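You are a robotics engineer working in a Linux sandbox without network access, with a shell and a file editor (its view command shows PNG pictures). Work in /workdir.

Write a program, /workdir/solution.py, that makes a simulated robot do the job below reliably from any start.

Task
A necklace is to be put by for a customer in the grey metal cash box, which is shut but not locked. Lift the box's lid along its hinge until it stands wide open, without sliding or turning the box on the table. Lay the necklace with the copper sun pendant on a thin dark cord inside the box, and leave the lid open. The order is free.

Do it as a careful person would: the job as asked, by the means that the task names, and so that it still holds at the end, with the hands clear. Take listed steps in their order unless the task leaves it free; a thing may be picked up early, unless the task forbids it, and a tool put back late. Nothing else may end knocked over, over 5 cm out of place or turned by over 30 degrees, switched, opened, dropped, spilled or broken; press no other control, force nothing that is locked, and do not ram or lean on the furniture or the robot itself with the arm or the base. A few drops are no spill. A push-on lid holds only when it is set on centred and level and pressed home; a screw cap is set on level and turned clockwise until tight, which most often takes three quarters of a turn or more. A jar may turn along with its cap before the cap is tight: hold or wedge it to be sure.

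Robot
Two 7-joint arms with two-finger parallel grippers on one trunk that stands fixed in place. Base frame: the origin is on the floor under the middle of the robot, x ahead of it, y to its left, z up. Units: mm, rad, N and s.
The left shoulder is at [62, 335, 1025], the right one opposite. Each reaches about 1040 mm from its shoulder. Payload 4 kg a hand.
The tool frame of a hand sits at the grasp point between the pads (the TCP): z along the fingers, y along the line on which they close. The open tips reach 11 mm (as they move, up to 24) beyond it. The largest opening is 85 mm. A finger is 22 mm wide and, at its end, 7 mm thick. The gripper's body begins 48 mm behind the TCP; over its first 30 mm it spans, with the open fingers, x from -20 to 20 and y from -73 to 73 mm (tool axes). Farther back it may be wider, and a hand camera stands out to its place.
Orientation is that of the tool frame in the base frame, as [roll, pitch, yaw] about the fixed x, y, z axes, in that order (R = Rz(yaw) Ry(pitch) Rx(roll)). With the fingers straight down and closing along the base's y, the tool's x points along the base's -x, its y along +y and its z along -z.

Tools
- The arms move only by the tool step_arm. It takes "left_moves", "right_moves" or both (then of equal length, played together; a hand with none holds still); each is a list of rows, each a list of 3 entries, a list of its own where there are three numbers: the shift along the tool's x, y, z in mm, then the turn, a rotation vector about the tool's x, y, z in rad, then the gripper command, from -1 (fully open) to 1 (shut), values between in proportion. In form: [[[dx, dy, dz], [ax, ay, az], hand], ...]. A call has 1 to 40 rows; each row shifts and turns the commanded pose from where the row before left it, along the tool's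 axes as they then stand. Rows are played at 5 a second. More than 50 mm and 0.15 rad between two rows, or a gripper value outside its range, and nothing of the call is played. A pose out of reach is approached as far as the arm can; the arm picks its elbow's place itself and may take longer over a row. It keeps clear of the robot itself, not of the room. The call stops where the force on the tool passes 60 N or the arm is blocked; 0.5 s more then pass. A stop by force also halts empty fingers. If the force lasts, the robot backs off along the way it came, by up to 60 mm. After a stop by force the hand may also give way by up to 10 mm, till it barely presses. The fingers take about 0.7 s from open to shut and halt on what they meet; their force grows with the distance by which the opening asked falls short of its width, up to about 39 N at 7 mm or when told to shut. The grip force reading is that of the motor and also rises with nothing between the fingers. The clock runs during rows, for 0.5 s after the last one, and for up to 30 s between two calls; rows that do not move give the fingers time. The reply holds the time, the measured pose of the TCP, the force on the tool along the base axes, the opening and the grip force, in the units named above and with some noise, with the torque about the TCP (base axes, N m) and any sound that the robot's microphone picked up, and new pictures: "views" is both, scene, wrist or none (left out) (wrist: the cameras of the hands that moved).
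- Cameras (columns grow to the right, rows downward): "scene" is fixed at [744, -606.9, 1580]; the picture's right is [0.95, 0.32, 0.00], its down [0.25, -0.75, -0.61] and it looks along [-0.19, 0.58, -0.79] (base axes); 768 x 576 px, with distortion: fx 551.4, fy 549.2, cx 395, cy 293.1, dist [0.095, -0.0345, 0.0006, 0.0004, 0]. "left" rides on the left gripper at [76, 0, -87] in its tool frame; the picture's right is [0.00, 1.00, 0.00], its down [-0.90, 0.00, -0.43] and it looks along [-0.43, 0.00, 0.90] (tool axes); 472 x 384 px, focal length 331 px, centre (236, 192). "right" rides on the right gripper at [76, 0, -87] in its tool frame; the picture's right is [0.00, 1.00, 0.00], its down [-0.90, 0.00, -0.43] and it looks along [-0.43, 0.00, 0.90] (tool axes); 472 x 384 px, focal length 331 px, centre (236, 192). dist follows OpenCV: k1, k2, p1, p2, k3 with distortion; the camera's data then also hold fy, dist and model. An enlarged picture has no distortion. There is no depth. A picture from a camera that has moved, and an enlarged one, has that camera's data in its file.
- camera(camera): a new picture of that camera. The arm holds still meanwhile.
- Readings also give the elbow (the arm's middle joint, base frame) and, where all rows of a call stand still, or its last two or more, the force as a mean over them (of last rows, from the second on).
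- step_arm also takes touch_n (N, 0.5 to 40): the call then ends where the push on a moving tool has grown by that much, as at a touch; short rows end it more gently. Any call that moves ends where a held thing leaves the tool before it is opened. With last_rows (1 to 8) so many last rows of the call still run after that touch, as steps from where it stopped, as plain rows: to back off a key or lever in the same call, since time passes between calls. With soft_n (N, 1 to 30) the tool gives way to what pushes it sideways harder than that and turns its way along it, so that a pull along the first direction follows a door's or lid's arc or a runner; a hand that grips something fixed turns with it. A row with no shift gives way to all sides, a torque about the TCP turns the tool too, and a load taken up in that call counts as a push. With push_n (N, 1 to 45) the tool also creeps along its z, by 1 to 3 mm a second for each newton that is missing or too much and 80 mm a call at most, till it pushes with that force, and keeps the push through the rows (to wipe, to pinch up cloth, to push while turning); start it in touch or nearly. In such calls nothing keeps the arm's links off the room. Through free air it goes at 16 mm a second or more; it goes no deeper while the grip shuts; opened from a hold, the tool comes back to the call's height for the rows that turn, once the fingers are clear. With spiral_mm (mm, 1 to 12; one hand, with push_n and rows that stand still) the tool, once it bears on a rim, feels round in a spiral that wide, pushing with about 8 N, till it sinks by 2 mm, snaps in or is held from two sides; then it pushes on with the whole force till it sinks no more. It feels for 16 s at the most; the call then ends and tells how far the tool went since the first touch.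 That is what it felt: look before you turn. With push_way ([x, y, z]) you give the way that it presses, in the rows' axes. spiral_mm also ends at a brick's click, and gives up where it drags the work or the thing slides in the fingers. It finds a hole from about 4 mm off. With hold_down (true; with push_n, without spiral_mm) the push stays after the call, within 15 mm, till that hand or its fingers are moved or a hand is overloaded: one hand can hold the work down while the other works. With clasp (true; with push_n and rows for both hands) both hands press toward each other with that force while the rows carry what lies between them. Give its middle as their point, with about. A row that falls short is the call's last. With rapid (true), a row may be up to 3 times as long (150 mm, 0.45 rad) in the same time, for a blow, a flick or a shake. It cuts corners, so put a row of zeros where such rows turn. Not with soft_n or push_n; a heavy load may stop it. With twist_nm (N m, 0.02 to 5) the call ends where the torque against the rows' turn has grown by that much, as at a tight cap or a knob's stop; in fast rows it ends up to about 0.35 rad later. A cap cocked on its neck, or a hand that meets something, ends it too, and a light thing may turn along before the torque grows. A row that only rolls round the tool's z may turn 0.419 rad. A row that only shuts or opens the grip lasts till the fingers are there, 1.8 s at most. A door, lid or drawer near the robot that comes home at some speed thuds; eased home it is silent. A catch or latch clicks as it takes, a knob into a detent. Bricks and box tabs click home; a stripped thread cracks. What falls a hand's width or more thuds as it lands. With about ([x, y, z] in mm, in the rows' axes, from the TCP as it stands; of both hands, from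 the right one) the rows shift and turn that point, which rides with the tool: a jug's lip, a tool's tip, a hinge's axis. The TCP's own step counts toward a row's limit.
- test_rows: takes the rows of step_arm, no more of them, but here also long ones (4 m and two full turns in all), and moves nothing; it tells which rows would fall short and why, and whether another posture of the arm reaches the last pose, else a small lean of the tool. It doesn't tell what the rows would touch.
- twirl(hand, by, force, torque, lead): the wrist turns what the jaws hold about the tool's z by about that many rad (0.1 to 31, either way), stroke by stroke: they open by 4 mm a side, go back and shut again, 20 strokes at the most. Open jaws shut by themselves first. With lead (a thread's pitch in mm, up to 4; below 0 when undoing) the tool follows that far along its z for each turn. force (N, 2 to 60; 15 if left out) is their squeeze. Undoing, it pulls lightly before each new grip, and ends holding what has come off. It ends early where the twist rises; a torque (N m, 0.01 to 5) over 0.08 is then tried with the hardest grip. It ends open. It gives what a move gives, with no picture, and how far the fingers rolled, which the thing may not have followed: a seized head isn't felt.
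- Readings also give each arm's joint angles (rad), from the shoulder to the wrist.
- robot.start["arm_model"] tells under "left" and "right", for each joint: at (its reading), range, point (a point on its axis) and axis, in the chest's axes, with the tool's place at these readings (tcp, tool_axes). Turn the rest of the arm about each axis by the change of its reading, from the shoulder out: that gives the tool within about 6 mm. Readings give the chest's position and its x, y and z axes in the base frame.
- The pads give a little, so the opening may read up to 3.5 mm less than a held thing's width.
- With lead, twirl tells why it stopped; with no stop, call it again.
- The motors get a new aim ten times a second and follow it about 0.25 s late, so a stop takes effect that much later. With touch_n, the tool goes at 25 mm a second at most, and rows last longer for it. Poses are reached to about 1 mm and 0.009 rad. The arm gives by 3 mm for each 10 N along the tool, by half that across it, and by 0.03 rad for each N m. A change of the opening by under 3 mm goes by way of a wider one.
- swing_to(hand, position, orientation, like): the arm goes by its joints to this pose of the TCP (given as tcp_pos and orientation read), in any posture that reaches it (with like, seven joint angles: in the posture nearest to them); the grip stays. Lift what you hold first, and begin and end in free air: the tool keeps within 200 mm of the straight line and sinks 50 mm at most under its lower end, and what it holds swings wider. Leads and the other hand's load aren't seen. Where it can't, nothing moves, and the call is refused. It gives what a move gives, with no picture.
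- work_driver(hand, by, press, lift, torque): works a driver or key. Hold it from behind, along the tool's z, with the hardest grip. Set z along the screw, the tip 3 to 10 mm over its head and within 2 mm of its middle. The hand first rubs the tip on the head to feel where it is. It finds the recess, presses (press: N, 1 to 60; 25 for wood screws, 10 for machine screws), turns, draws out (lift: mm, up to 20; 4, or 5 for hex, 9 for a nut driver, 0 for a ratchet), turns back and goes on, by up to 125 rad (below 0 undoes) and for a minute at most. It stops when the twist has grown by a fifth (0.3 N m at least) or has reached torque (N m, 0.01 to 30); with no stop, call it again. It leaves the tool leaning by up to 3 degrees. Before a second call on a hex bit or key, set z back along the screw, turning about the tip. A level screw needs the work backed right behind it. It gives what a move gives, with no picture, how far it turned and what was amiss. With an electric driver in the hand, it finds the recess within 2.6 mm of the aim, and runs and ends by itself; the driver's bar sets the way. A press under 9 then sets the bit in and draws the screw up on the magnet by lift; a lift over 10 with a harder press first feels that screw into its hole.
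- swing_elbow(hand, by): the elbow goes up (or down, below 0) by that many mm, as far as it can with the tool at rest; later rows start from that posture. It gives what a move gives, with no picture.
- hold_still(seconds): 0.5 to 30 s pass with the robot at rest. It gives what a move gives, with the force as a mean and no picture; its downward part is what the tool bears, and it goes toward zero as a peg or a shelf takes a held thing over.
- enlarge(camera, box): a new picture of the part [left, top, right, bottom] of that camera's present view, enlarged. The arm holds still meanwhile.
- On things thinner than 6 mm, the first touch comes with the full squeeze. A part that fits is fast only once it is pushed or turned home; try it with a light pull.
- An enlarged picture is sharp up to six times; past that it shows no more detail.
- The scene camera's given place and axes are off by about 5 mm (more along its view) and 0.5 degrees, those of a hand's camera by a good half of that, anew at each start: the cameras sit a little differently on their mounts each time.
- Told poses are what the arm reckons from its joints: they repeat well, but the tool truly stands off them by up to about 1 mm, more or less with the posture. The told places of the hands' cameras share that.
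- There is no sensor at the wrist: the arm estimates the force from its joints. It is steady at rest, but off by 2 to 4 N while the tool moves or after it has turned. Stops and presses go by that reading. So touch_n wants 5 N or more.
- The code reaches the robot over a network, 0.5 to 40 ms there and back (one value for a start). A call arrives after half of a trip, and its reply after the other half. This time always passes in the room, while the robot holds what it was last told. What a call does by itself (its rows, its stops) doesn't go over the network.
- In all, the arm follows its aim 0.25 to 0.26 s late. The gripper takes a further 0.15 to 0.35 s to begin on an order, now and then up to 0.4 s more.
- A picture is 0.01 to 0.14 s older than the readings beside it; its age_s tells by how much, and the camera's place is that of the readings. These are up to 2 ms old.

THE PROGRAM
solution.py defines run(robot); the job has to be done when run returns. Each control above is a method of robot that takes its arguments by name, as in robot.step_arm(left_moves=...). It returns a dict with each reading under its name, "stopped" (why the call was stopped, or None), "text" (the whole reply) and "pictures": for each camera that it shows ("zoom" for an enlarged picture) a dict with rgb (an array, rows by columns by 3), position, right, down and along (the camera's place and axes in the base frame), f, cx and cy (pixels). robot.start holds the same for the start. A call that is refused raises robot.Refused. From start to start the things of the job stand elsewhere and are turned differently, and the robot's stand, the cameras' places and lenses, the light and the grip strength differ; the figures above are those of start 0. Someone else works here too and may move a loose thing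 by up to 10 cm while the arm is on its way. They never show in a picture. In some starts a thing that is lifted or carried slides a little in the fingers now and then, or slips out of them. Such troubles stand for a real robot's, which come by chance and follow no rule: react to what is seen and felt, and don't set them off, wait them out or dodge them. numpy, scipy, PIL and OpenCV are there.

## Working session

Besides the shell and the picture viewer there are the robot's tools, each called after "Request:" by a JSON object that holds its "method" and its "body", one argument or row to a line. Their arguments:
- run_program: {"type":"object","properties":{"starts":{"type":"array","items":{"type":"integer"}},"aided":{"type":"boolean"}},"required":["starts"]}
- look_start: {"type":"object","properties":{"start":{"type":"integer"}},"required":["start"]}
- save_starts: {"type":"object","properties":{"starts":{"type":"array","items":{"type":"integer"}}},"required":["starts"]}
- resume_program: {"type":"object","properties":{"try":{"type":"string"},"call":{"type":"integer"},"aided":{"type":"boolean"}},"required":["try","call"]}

Start 0 reads:
time: 0.0
left_tcp_pos: [451.6, 88.3, 1117.5]
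left_orientation: [-3.141, 0.0, -3.14]
left_force: [0.0, 0.0, 0.0]
left_torque: [0.0, 0.0, 0.0]
left_opening: 85.1
left_grasp_force: 0.1
left_joint angles: [0.328, 0.379, -0.358, 1.183, 0.129, 1.6, 2.48]
left_elbow: [206.9, 286.0, 1417.0]
right_tcp_pos: [493.6, -386.3, 1037.5]
right_orientation: [-3.141, 0.0, -3.141]
right_force: [0.0, 0.0, 0.0]
right_torque: [0.0, 0.0, 0.0]
right_opening: 85.1
right_grasp_force: 0.0
right_joint angles: [0.497, 0.408, 0.934, 1.522, -0.33, 1.379, -2.681]
right_elbow: [215.0, -255.1, 1408.8]
chest position: [0.0, -0.1, 1024.9]
chest axes: [[1.0, 0.0, 0.0], [0.0, 1.0, 0.0], [0.0, 0.0, 1.0]]
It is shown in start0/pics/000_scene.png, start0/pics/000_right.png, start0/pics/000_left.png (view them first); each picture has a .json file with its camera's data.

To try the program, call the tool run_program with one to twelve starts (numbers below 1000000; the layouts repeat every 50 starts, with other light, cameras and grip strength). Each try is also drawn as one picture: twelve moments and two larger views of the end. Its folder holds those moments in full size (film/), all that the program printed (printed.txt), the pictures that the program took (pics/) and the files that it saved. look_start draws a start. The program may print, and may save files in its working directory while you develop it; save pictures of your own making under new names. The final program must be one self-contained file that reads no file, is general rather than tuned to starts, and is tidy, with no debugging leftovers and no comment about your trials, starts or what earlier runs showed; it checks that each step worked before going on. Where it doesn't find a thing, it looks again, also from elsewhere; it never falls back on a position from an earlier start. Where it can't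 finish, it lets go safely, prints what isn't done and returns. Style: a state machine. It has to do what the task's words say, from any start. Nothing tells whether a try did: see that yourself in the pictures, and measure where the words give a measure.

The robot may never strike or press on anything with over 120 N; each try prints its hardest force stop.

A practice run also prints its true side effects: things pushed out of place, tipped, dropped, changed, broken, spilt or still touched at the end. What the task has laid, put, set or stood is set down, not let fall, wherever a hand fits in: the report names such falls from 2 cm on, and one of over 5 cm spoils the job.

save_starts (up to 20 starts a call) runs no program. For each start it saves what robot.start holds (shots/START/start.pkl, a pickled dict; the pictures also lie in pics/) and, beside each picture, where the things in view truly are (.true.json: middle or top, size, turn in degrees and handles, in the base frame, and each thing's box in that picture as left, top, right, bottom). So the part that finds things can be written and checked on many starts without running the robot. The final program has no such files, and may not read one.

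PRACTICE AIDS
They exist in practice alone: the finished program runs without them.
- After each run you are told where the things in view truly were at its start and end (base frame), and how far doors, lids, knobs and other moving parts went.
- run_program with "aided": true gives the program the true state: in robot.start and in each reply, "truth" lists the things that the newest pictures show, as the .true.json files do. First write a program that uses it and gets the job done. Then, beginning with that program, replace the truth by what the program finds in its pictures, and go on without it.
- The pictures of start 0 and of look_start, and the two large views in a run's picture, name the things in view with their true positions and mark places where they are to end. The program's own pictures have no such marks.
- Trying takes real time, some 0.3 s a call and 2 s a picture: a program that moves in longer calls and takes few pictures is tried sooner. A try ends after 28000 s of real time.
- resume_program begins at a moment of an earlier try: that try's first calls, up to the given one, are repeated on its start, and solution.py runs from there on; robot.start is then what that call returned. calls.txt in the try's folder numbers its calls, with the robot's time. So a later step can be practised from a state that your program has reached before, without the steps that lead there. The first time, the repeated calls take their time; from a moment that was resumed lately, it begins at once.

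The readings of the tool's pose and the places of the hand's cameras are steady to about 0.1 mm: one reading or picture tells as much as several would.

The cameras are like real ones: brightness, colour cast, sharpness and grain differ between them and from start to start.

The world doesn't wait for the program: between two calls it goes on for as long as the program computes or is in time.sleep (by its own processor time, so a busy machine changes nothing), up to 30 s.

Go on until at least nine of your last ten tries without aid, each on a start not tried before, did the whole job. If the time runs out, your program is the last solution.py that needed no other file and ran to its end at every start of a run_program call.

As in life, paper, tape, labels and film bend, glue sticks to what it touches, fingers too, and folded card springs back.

```bash
cd /workdir; ls -laR . | head -50; cat start0/pics/*.json
```

```text
.:
total 16
drwxr-xr-x  4 agent agent 4096 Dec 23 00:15 .
drwxr-xr-x 22 root  root  4096 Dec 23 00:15 ..
drwxr-xr-x  2 agent agent 4096 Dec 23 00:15 pics
drwxr-xr-x  3 agent agent 4096 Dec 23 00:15 start0

./pics:
total 8
drwxr-xr-x 2 agent agent 4096 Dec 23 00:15 .
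drwxr-xr-x 4 agent agent 4096 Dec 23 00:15 ..

./start0:
total 12
drwxr-xr-x 3 agent agent 4096 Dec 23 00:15 .
drwxr-xr-x 4 agent agent 4096 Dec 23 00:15 ..
drwxr-xr-x 2 agent agent 4096 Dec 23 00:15 pics

./start0/pics:
total 1132
drwxr-xr-x 2 agent agent   4096 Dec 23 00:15 .
drwxr-xr-x 3 agent agent   4096 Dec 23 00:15 ..
-rw-r--r-- 1 agent agent    193 Jan  1  1970 000_left.json
-rw-r--r-- 1 agent agent 292139 Jan  1  1970 000_left.png
-rw-r--r-- 1 agent agent    194 Jan  1  1970 000_right.json
-rw-r--r-- 1 agent agent 208050 Jan  1  1970 000_right.png
-rw-r--r-- 1 agent agent    273 Jan  1  1970 000_scene.json
-rw-r--r-- 1 agent agent 632652 Jan  1  1970 000_scene.png
{"position": [375.1, 88.6, 1204.2], "right": [-0.0027, 1.0, -0.0004], "down": [0.9027, 0.0026, 0.4305], "along": [0.4305, 0.0008, -0.9027], "f": 330.7, "cx": 236.0, "cy": 192.0, "age_s": 0.024}{"position": [416.8, -386.8, 1123.1], "right": [-0.0009, 1.0, -0.0001], "down": [0.9025, 0.0009, 0.4307], "along": [0.4307, 0.0002, -0.9025], "f": 330.7, "cx": 236.0, "cy": 192.0, "age_s": 0.05}{"position": [744.0, -606.9, 1580.0], "right": [0.9484, 0.3172, 0.0], "down": [0.2507, -0.7497, -0.6124], "along": [-0.1942, 0.5808, -0.7906], "f": 551.4, "cx": 395.0, "cy": 293.1, "fy": 549.2, "dist": [0.095, -0.0345, 0.0006, 0.0004, 0], "model": "radial", "age_s": 0.078}
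```

View /workdir/start0/pics/000_scene.png

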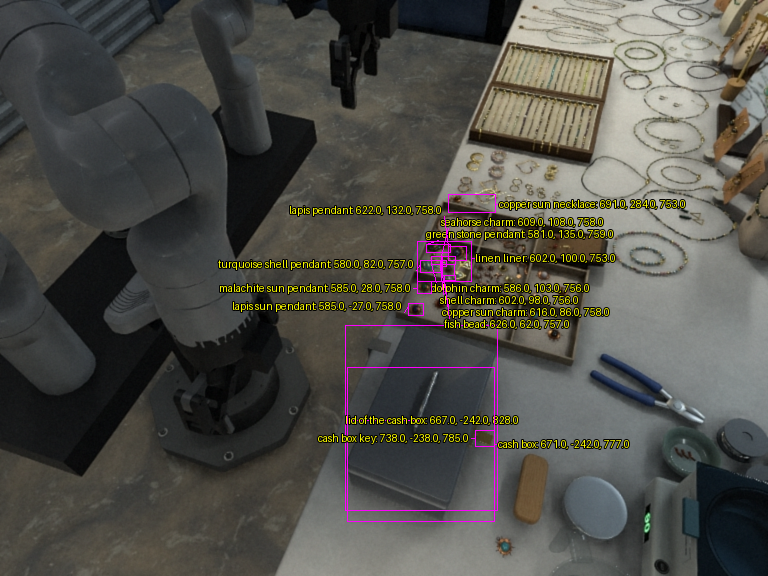

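View /workdir/start0/pics/000_right.png

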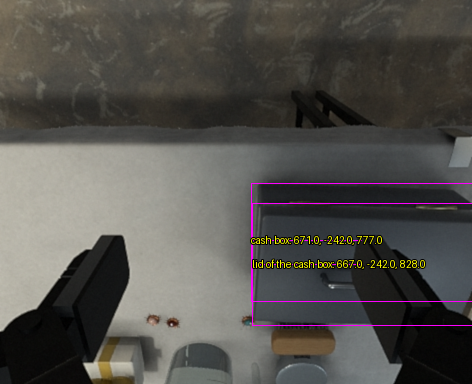

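View /workdir/start0/pics/000_left.png

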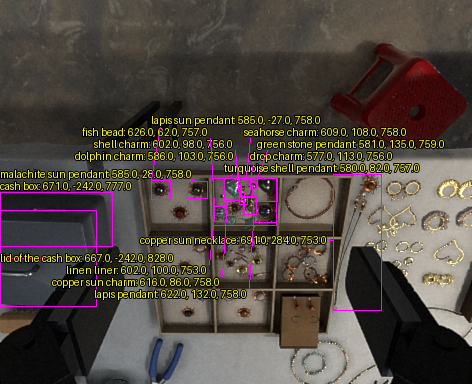

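Request:
{"method": "save_starts", "body": {
  "starts": [0,1,2,3,4,5,6,7,8,9,10,11,12,13,14,15,16,17,18,19]
}}

```text
shots/0: start.pkl, pics/000_scene.true.json, pics/000_right.true.json, pics/000_left.true.json
shots/1: start.pkl, pics/000_scene.true.json, pics/000_right.true.json, pics/000_left.true.json
shots/2: start.pkl, pics/000_scene.true.json, pics/000_right.true.json, pics/000_left.true.json
shots/3: start.pkl, pics/000_scene.true.json, pics/000_right.true.json, pics/000_left.true.json
shots/4: start.pkl, pics/000_scene.true.json, pics/000_right.true.json, pics/000_left.true.json
shots/5: start.pkl, pics/000_scene.true.json, pics/000_right.true.json, pics/000_left.true.json
shots/6: start.pkl, pics/000_scene.true.json, pics/000_right.true.json, pics/000_left.true.json
shots/7: start.pkl, pics/000_scene.true.json, pics/000_right.true.json, pics/000_left.true.json
shots/8: start.pkl, pics/000_scene.true.json, pics/000_right.true.json, pics/000_left.true.json
shots/9: start.pkl, pics/000_scene.true.json, pics/000_right.true.json, pics/000_left.true.json
shots/10: start.pkl, pics/000_scene.true.json, pics/000_right.true.json, pics/000_left.true.json
shots/11: start.pkl, pics/000_scene.true.json, pics/000_right.true.json, pics/000_left.true.json
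shots/12: start.pkl, pics/000_scene.true.json, pics/000_right.true.json, pics/000_left.true.json
shots/13: start.pkl, pics/000_scene.true.json, pics/000_right.true.json, pics/000_left.true.json
shots/14: start.pkl, pics/000_scene.true.json, pics/000_right.true.json, pics/000_left.true.json
shots/15: start.pkl, pics/000_scene.true.json, pics/000_right.true.json, pics/000_left.true.json
shots/16: start.pkl, pics/000_scene.true.json, pics/000_right.true.json, pics/000_left.true.json
shots/17: start.pkl, pics/000_scene.true.json, pics/000_right.true.json, pics/000_left.true.json
shots/18: start.pkl, pics/000_scene.true.json, pics/000_right.true.json, pics/000_left.true.json
shots/19: start.pkl, pics/000_scene.true.json, pics/000_right.true.json, pics/000_left.true.json
```

```bash
cd /workdir; ls -R shots | head -40; nproc; free -g; python3 -c "import cv2, scipy, numpy, PIL; print(cv2.__version__, scipy.__version__, numpy.__version__, PIL.__version__)"; pip list 2>/dev/null
```

```text
shots:
0
1
10
11
12
13
14
15
16
17
18
19
2
3
4
5
6
7
8
9

shots/0:
pics
start.pkl

shots/0/pics:
000_left.json
000_left.png
000_left.true.json
000_right.json
000_right.png
000_right.true.json
000_scene.json
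000_scene.png
000_scene.true.json

shots/1:
pics
start.pkl
2
               total        used        free      shared  buff/cache   available
Mem:               3           0           3           0           0           3
Swap:              0           0           0
4.12.0 1.16.1 2.3.5 12.3.0
```

```bash
cd /workdir; cat shots/0/pics/000_scene.true.json; echo; python3 -c "
import pickle
d=pickle.load(open('shots/0/start.pkl','rb'))
for k,v in d.items():
    if k=='pictures':
        for c,p in v.items(): print(c,{a:(b if a!='rgb' else b.shape) for a,b in p.items()})
    else: print(k,v)
"
```

```text
{"time_s": 0.0, "things": [{"name": "lid of the cash box", "centre": [667.0, -242.0, 828.0], "handles": [[666.0, -242.0, 849.0], [745.0, -245.0, 809.0]], "moves": "turns", "axis": [-0.04, -1.0, 0.0], "pivot": [590.0, -239.0, 805.0], "now": -0.0, "shut_open": [0.0, 100.0], "box": [345, 325, 497, 510]}, {"name": "copper sun necklace", "centre": [691.0, 284.0, 753.0], "size": [42.0, 253.0, 7.0], "yaw": -90.0, "tilt": 0, "foot_top_z": [748.0, 758.0], "box": [448, 194, 495, 212]}, {"name": "cash box", "centre": [671.0, -242.0, 777.0], "size": [250.0, 159.0, 55.0], "yaw": 88.0, "tilt": 0, "foot_top_z": [750.0, 805.0], "box": [347, 367, 494, 521]}, {"name": "cash box key", "centre": [738.0, -238.0, 785.0], "handles": [[763.0, -246.0, 789.0]], "moves": "turns", "axis": [-1.0, 0.04, 0.0], "pivot": [741.0, -245.0, 789.0], "now": 90.0, "shut_open": [0.0, 90.0], "box": [475, 430, 494, 446]}, {"name": "turquoise shell pendant", "centre": [580.0, 82.0, 757.0], "size": [27.0, 43.0, 7.0], "yaw": -90.0, "tilt": 0, "foot_top_z": [754.0, 761.0], "box": [420, 260, 441, 272]}, {"name": "drop charm", "centre": [577.0, 113.0, 756.0], "size": [10.0, 11.0, 4.0], "yaw": -90.0, "tilt": 0, "foot_top_z":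 [754.0, 758.0]}, {"name": "green stone pendant", "centre": [581.0, 135.0, 759.0], "size": [31.0, 45.0, 9.0], "yaw": -90.0, "tilt": 0, "foot_top_z": [754.0, 763.0], "box": [426, 244, 450, 252]}, {"name": "dolphin charm", "centre": [586.0, 103.0, 756.0], "size": [19.0, 20.0, 3.0], "yaw": -90.0, "tilt": 0, "foot_top_z": [754.0, 757.0], "box": [431, 256, 442, 264]}, {"name": "malachite sun pendant", "centre": [585.0, 28.0, 758.0], "size": [30.0, 30.0, 8.0], "yaw": -90.0, "tilt": 0, "foot_top_z": [754.0, 762.0], "box": [417, 281, 431, 293]}, {"name": "shell charm", "centre": [602.0, 98.0, 756.0], "size": [12.0, 12.0, 4.0], "yaw": -90.0, "tilt": 0, "foot_top_z": [754.0, 758.0], "box": [440, 260, 446, 266]}, {"name": "linen liner", "centre": [602.0, 100.0, 753.0], "size": [88.0, 85.0, 1.0], "yaw": -90.0, "tilt": 0, "foot_top_z": [753.0, 754.0], "box": [417, 241, 471, 281]}, {"name": "seahorse charm", "centre": [609.0, 108.0, 758.0], "size": [19.0, 30.0, 7.0], "yaw": -90.0, "tilt": 0, "foot_top_z": [754.0, 761.0], "box": [441, 256, 455, 264]}, {"name": "copper sun charm", "centre": [616.0, 86.0, 758.0], "size": [27.0, 27.0, 7.0], "yaw": -90.0, "tilt": 0, "foot_top_z": [754.0, 761.0], "box": [442, 264, 454, 275]}, {"name": "lapis pendant", "centre": [622.0, 132.0, 758.0], "size": [36.0, 38.0, 9.0], "yaw": -90.0, "tilt": 0, "foot_top_z": [754.0, 763.0], "box": [448, 246, 466, 260]}, {"name": "fish bead", "centre": [626.0, 62.0, 757.0], "size": [19.0, 27.0, 7.0], "yaw": -90.0, "tilt": 0, "foot_top_z": [754.0, 761.0], "box": [444, 275, 455, 280]}, {"name": "lapis sun pendant", "centre": [585.0, -27.0, 758.0], "size": [30.0, 30.0, 8.0], "yaw": -90.0, "tilt": 0, "foot_top_z": [754.0, 762.0], "box": [408, 303, 423, 315]}]}
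stopped None
text time: 0.0
left_tcp_pos: [451.6, 88.3, 1117.5]
left_orientation: [-3.141, 0.0, -3.14]
left_force: [0.0, 0.0, 0.0]
left_torque: [0.0, 0.0, 0.0]
left_opening: 85.1
left_grasp_force: 0.1
left_joint angles: [0.328, 0.379, -0.358, 1.183, 0.129, 1.6, 2.48]
left_elbow: [206.9, 286.0, 1417.0]
right_tcp_pos: [493.6, -386.3, 1037.5]
right_orientation: [-3.141, 0.0, -3.141]
right_force: [0.0, 0.0, 0.0]
right_torque: [0.0, 0.0, 0.0]
right_opening: 85.1
right_grasp_force: 0.0
right_joint angles: [0.497, 0.408, 0.934, 1.522, -0.33, 1.379, -2.681]
right_elbow: [215.0, -255.1, 1408.8]
chest position: [0.0, -0.1, 1024.9]
chest axes: [[1.0, 0.0, 0.0], [0.0, 1.0, 0.0], [0.0, 0.0, 1.0]]
time 0.0
left_tcp_pos [451.6, 88.3, 1117.5]
left_orientation [-3.141, 0.0, -3.14]
left_force [0.0, 0.0, 0.0]
left_torque [0.0, 0.0, 0.0]
left_opening 85.1
left_grasp_force 0.1
left_joint angles [0.328, 0.379, -0.358, 1.183, 0.129, 1.6, 2.48]
left_elbow [206.9, 286.0, 1417.0]
right_tcp_pos [493.6, -386.3, 1037.5]
right_orientation [-3.141, 0.0, -3.141]
right_force [0.0, 0.0, 0.0]
right_torque [0.0, 0.0, 0.0]
right_opening 85.1
right_grasp_force 0.0
right_joint angles [0.497, 0.408, 0.934, 1.522, -0.33, 1.379, -2.681]
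right_elbow [215.0, -255.1, 1408.8]
chest position [0.0, -0.1, 1024.9]
chest axes [[1.0, 0.0, 0.0], [0.0, 1.0, 0.0], [0.0, 0.0, 1.0]]
scene {'position': array([ 744. , -606.9, 1580. ]), 'right': array([0.9484, 0.3172, 0.    ]), 'down': array([ 0.2507, -0.7497, -0.6124]), 'along': array([-0.1942,  0.5808, -0.7906]), 'f': 551.4, 'cx': 395.0, 'cy': 293.1, 'fy': 549.2, 'dist': array([ 0.095 , -0.0345,  0.0006,  0.0004,  0.    ]), 'model': 'radial', 'age_s': 0.078, 'rgb': (576, 768, 3)}
right {'position': array([ 416.8, -386.8, 1123.1]), 'right': array([-9.e-04,  1.e+00, -1.e-04]), 'down': array([9.025e-01, 9.000e-04, 4.307e-01]), 'along': array([ 4.307e-01,  2.000e-04, -9.025e-01]), 'f': 330.7, 'cx': 236.0, 'cy': 192.0, 'age_s': 0.05, 'rgb': (384, 472, 3)}
left {'position': array([ 375.1,   88.6, 1204.2]), 'right': array([-2.7e-03,  1.0e+00, -4.0e-04]), 'down': array([0.9027, 0.0026, 0.4305]), 'along': array([ 4.305e-01,  8.000e-04, -9.027e-01]), 'f': 330.7, 'cx': 236.0, 'cy': 192.0, 'age_s': 0.024, 'rgb': (384, 472, 3)}
arm_model {'left': {'at': [0.3276, 0.37874, -0.35849, 1.18351, 0.12985, 1.60047, 2.48099], 'range': [[-3.05433, 3.05433], [-2.19911, 2.19911], [-3.05433, 3.05433], [0.03491, 2.53073], [-3.05433, 3.05433], [-2.04204, 2.04204], [-3.05433, 3.05433]], 'point': [[60.0, 330.0, -128.4], [61.7, 335.1, 0.0], [137.4, 316.1, 195.5], [207.2, 286.1, 391.8], [368.1, 153.6, 398.9], [451.7, 88.7, 402.1], [451.7, 88.4, 234.6]], 'axis': [[0.0, 0.0, -1.0], [0.3217, 0.9468, 0.0], [0.3502, -0.119, 0.9291], [0.6099, 0.7818, -0.1297], [0.7905, -0.6117, 0.0303], [0.6119, 0.7909, -0.0003], [0.0003, -0.0005, -1.0]], 'slides': [False, False, False, False, False, False, False], 'tcp': [451.7, 88.4, 92.6], 'tool_axes': [[-1.0, -0.0021, -0.0003], [-0.0021, 1.0, -0.0006], [0.0003, -0.0005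, -1.0]]}, 'right': {'at': [0.49794, 0.40771, 0.93427, 1.52175, -0.33074, 1.37864, -2.68135], 'range': [[-3.05433, 3.05433], [-2.19911, 2.19911], [-3.05433, 3.05433], [0.03491, 2.53073], [-3.05433, 3.05433], [-2.04204, 2.04204], [-3.05433, 3.05433]], 'point': [[60.0, -330.0, -128.4], [62.6, -334.7, 0.0], [138.9, -300.5, 193.1], [214.5, -255.0, 384.2], [400.2, -340.3, 342.5], [493.4, -386.4, 322.3], [493.6, -386.3, 154.9]], 'axis': [[0.0, 0.0, 1.0], [-0.4777, 0.8785, 0.0], [-0.3484, -0.1894, -0.918], [0.3646, 0.8749, -0.3189], [-0.8796, 0.436, 0.1905], [0.4441, 0.896, -0.0002], [-0.0003, 0.0003, 1.0]], 'slides': [False, False, False, False, False, False, False], 'tcp': [493.6, -386.3, 12.8], 'tool_axes': [[-1.0, -0.0001, -0.0003], [-0.0001, 1.0, -0.0003], [0.0003, -0.0003, -1.0]]}}
```

```bash
cd /workdir; mkdir -p dev; cat > dev/mont.py <<'E'
import sys
from PIL import Image, ImageDraw
def mont(files,out,cols,scale=1.0,labels=None):
    ims=[Image.open(f).convert('RGB') if isinstance(f,str) else Image.fromarray(f) for f in files]
    w=int(max(i.width for i in ims)*scale);h=int(max(i.height for i in ims)*scale)
    rows=(len(ims)+cols-1)//cols
    M=Image.new('RGB',(w*cols,h*rows))
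    for k,i in enumerate(ims):
        i=i.resize((int(i.width*scale),int(i.height*scale)),Image.LANCZOS)
        ImageDraw.Draw(i).text((3,3),labels[k] if labels else (files[k][-34:] if isinstance(files[k],str) else str(k)),fill=(255,255,0))
        M.paste(i,((k%cols)*w,(k//cols)*h))
    M.save(out)
if __name__=='__main__':
    mont(sys.argv[4:],sys.argv[1],int(sys.argv[2]),float(sys.argv[3]))
E
python3 dev/mont.py pics/m1.png 3 0.85 shots/{1,2,3,4,5,6,7,8,9}/pics/000_scene.png
python3 dev/mont.py pics/m2.png 3 0.85 shots/{10,11,12,13,14,15,16,17,18}/pics/000_scene.png
```

```text
(no output)
```

View /workdir/pics/m1.png

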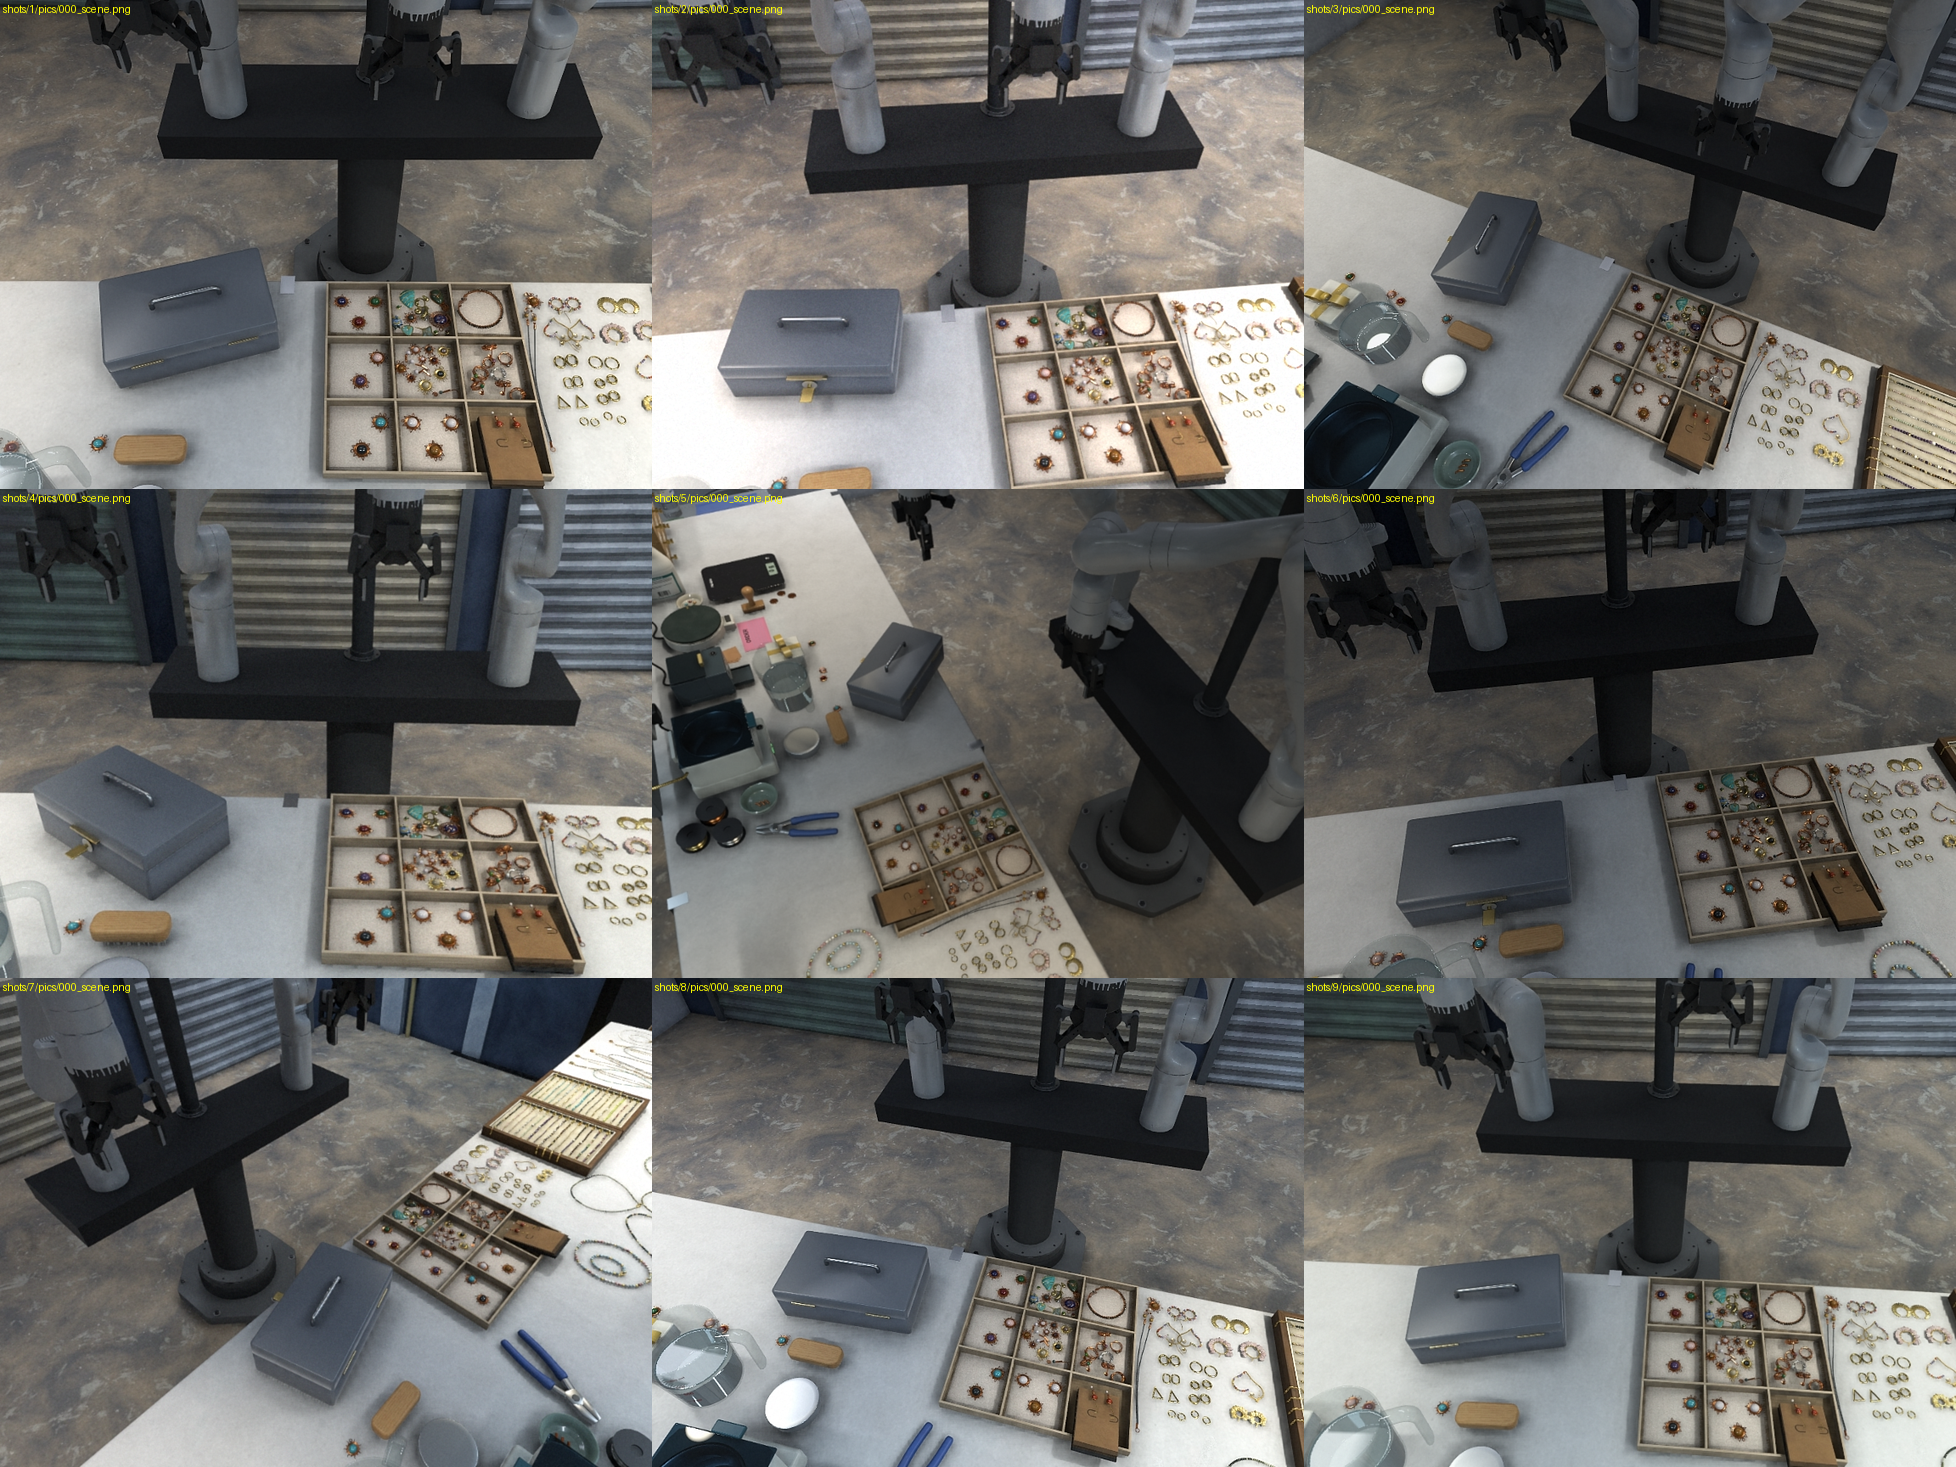

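View /workdir/pics/m2.png

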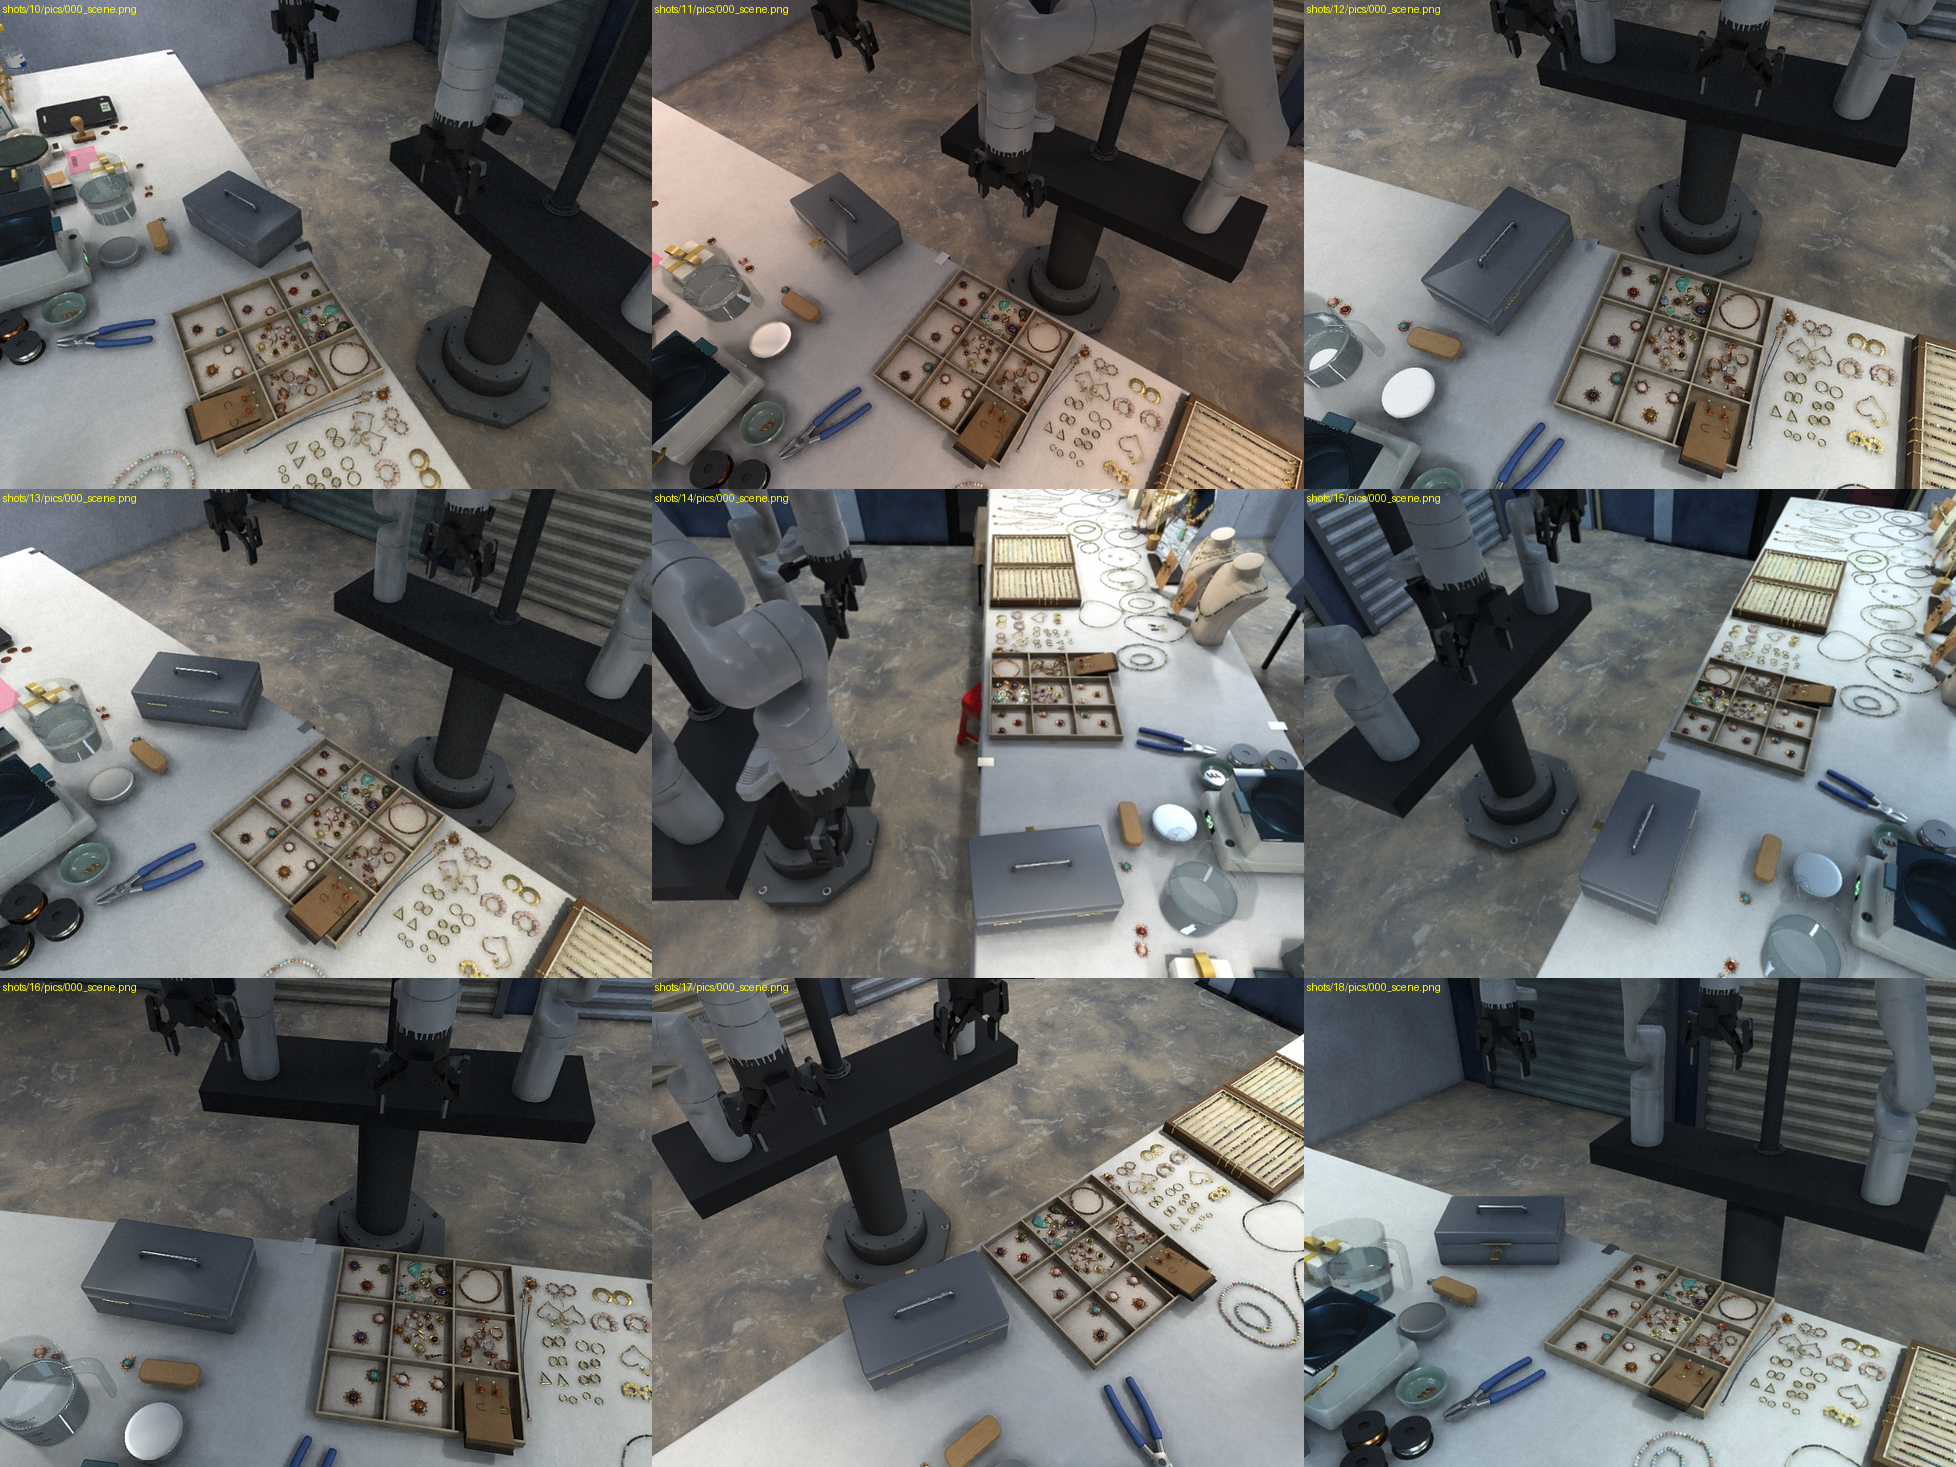

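```bash
cd /workdir; cat > dev/tab.py <<'E'
import json,glob,pickle,numpy as np,os
for s in sorted(int(x) for x in os.listdir('shots')):
    T={}
    for f in glob.glob(f'shots/{s}/pics/*.true.json'):
        for t in json.load(open(f))['things']: T[t['name']]=t
    d=pickle.load(open(f'shots/{s}/start.pkl','rb'))
    b=T['cash box'];l=T['lid of the cash box'];n=T.get('copper sun necklace',{})
    fr=np.array(l['handles'][1])-l['pivot']
    print(s,'box',b['centre'],b['size'],'front %.0f'%np.degrees(np.arctan2(fr[1],fr[0])),'piv',l['pivot'][2],'h',l['handles'][0][2],l['shut_open'],'neck',n.get('centre'),n.get('size'),n.get('yaw'),'lapis',T.get('lapis sun pendant',{}).get('centre'),'L',d['left_tcp_pos'],'R',d['right_tcp_pos'],d['pictures']['left']['f'],d['pictures']['left']['rgb'].shape,d['pictures']['scene']['position'])
E
python3 dev/tab.py
python3 dev/mont.py pics/m1.png 4 1 shots/{1,2,3,4,5,6,7,8,9,10,11,12}/pics/000_left.png
python3 dev/mont.py pics/m2.png 4 1 shots/{1,2,3,4,5,6,7,8,9,10,11,12}/pics/000_right.png
```

```text
0 box [671.0, -242.0, 777.0] [250.0, 159.0, 55.0] front -2 piv 805.0 h 849.0 [0.0, 100.0] neck [691.0, 284.0, 753.0] [42.0, 253.0, 7.0] -90.0 lapis [585.0, -27.0, 758.0] L [451.6, 88.3, 1117.5] R [493.6, -386.3, 1037.5] 330.7 (384, 472, 3) [ 744.  -606.9 1580. ]
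1 box [630.0, -315.0, 777.0] [250.0, 159.0, 55.0] front -164 piv 805.0 h 849.0 [0.0, 100.0] neck [691.0, 234.0, 753.0] [42.0, 253.0, 7.0] -90.0 lapis [585.0, -77.0, 758.0] L [376.2, 19.7, 1025.4] R [435.8, -324.4, 1114.6] 330.7 (384, 472, 3) [1155.7  -90.7 1631. ]
2 box [667.0, -379.0, 777.0] [250.0, 159.0, 55.0] front -6 piv 805.0 h 849.0 [0.0, 100.0] neck [741.0, 234.0, 753.0] [42.0, 253.0, 7.0] -90.0 lapis [635.0, -77.0, 758.0] L [376.1, -0.6, 1040.4] R [428.3, -457.5, 1098.4] 330.7 (384, 472, 3) [1243.8 -187.1 1596. ]
3 box [689.0, -377.0, 777.0] [250.0, 159.0, 55.0] front -78 piv 805.0 h 849.0 [0.0, 100.0] neck [741.0, 284.0, 753.0] [42.0, 253.0, 7.0] -90.0 lapis [635.0, -27.0, 758.0] L [453.3, 76.9, 1054.8] R [411.6, -354.9, 1115.3] 330.7 (384, 472, 3) [1135.3  195.  1683.9]
4 box [650.0, -347.0, 777.0] [250.0, 159.0, 55.0] front -35 piv 805.0 h 849.0 [0.0, 100.0] neck [691.0, 284.0, 753.0] [42.0, 253.0, 7.0] -90.0 lapis [585.0, -27.0, 758.0] L [374.0, 39.9, 1046.3] R [453.3, -435.2, 1062.3] 330.7 (384, 472, 3) [1400.6  -22.  1396. ]
5 box [648.0, -403.0, 777.0] [250.0, 159.0, 55.0] front -46 piv 805.0 h 849.0 [0.0, 100.0] neck [691.0, 284.0, 753.0] [42.0, 253.0, 7.0] -90.0 lapis [585.0, -27.0, 758.0] L [375.5, 14.0, 1037.3] R [505.1, -553.3, 1028.3] 330.7 (384, 472, 3) [ 886.5  728.7 1929.2]
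6 box [710.0, -302.0, 777.0] [250.0, 159.0, 55.0] front 1 piv 805.0 h 849.0 [0.0, 100.0] neck [691.0, 334.0, 753.0] [42.0, 253.0, 7.0] -90.0 lapis [585.0, 23.0, 758.0] L [372.5, 55.9, 1132.8] R [471.9, -413.1, 1060.4] 330.7 (384, 472, 3) [1208.6 -129.6 1631.8]
7 box [750.0, -296.0, 777.0] [250.0, 159.0, 55.0] front -165 piv 805.0 h 849.0 [0.0, 100.0] neck [791.0, 234.0, 753.0] [42.0, 253.0, 7.0] -90.0 lapis None L [446.5, 109.8, 1083.1] R [444.2, -397.0, 1053.8] 330.7 (384, 472, 3) [1077.3 -643.5 1494.7]
8 box [785.0, -227.0, 777.0] [250.0, 159.0, 55.0] front -176 piv 805.0 h 849.0 [0.0, 100.0] neck [791.0, 334.0, 753.0] [42.0, 253.0, 7.0] -90.0 lapis [685.0, 23.0, 758.0] L [441.1, 131.2, 1110.0] R [414.4, -199.3, 1098.3] 330.7 (384, 472, 3) [1272.4  159.5 1585.9]
9 box [698.0, -278.0, 777.0] [250.0, 159.0, 55.0] front -169 piv 805.0 h 849.0 [0.0, 100.0] neck [741.0, 334.0, 753.0] [42.0, 253.0, 7.0] -90.0 lapis None L [368.8, 73.3, 1133.4] R [445.9, -311.1, 1082.9] 330.7 (384, 472, 3) [1233.9   22.5 1619.7]
10 box [692.0, -293.0, 777.0] [250.0, 159.0, 55.0] front -156 piv 805.0 h 849.0 [0.0, 100.0] neck [741.0, 234.0, 753.0] [42.0, 253.0, 7.0] -90.0 lapis None L [448.0, 102.6, 1050.2] R [469.5, -415.5, 1061.4] 330.7 (384, 472, 3) [ 873.7  551.5 1513.1]
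11 box [611.0, -420.0, 777.0] [250.0, 159.0, 55.0] front -12 piv 805.0 h 849.0 [0.0, 100.0] neck [691.0, 234.0, 753.0] [42.0, 253.0, 7.0] -90.0 lapis [585.0, -77.0, 758.0] L [543.7, 3.4, 1061.0] R [426.6, -459.7, 1127.2] 330.7 (384, 472, 3) [1034.2  277.  1659.5]
12 box [751.0, -256.0, 777.0] [250.0, 159.0, 55.0] front -101 piv 805.0 h 849.0 [0.0, 100.0] neck [791.0, 284.0, 753.0] [42.0, 253.0, 7.0] -90.0 lapis [685.0, -27.0, 758.0] L [452.6, 82.4, 1039.2] R [480.6, -253.4, 1048.0] 330.7 (384, 472, 3) [1177.3  161.8 1640.5]
13 box [744.0, -360.0, 777.0] [250.0, 159.0, 55.0] front -148 piv 805.0 h 849.0 [0.0, 100.0] neck [791.0, 284.0, 753.0] [42.0, 253.0, 7.0] -90.0 lapis [685.0, -27.0, 758.0] L [374.6, 33.5, 1055.1] R [533.5, -418.8, 1023.3] 330.7 (384, 472, 3) [1172.7  444.  1542.3]
14 box [750.0, -461.0, 777.0] [250.0, 159.0, 55.0] front 97 piv 805.0 h 849.0 [0.0, 100.0] neck [791.0, 234.0, 753.0] [42.0, 253.0, 7.0] -90.0 lapis [685.0, -77.0, 758.0] L [373.6, -44.4, 1050.2] R [461.3, -500.2, 1025.0] 330.7 (384, 472, 3) [ 660.3 -830.8 1608.6]
15 box [709.0, -359.0, 777.0] [250.0, 159.0, 55.0] front -178 piv 805.0 h 849.0 [0.0, 100.0] neck [791.0, 284.0, 753.0] [42.0, 253.0, 7.0] -90.0 lapis None L [375.1, 29.7, 1132.5] R [436.1, -324.8, 1121.5] 330.7 (384, 472, 3) [ 876.2 -720.4 1558.1]
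16 box [715.0, -333.0, 777.0] [250.0, 159.0, 55.0] front 177 piv 805.0 h 849.0 [0.0, 100.0] neck [741.0, 284.0, 753.0] [42.0, 253.0, 7.0] -90.0 lapis [635.0, -27.0, 758.0] L [542.0, 45.7, 1061.8] R [446.1, -310.1, 1062.7] 330.7 (384, 472, 3) [1241.6   25.5 1637.1]
17 box [726.0, -230.0, 777.0] [250.0, 159.0, 55.0] front 165 piv 805.0 h 849.0 [0.0, 100.0] neck [791.0, 284.0, 753.0] [42.0, 253.0, 7.0] -90.0 lapis [685.0, -27.0, 758.0] L [450.9, 90.5, 1057.4] R [472.3, -268.9, 1069.7] 330.7 (384, 472, 3) [1107.5 -390.4 1607. ]
18 box [700.0, -325.0, 777.0] [250.0, 159.0, 55.0] front 30 piv 805.0 h 849.0 [0.0, 100.0] neck [741.0, 284.0, 753.0] [42.0, 253.0, 7.0] -90.0 lapis None L [376.5, 4.0, 1123.7] R [500.2, -434.4, 1069.7] 330.7 (384, 472, 3) [1576.7  519.6 1572.5]
19 box [620.0, -358.0, 777.0] [250.0, 159.0, 55.0] front 176 piv 805.0 h 849.0 [0.0, 100.0] neck [691.0, 284.0, 753.0] [42.0, 253.0, 7.0] -90.0 lapis [585.0, -27.0, 758.0] L [375.9, -1.1, 1035.1] R [407.9, -359.8, 1086.4] 330.7 (384, 472, 3) [1028.2  530.2 1494.5]
```

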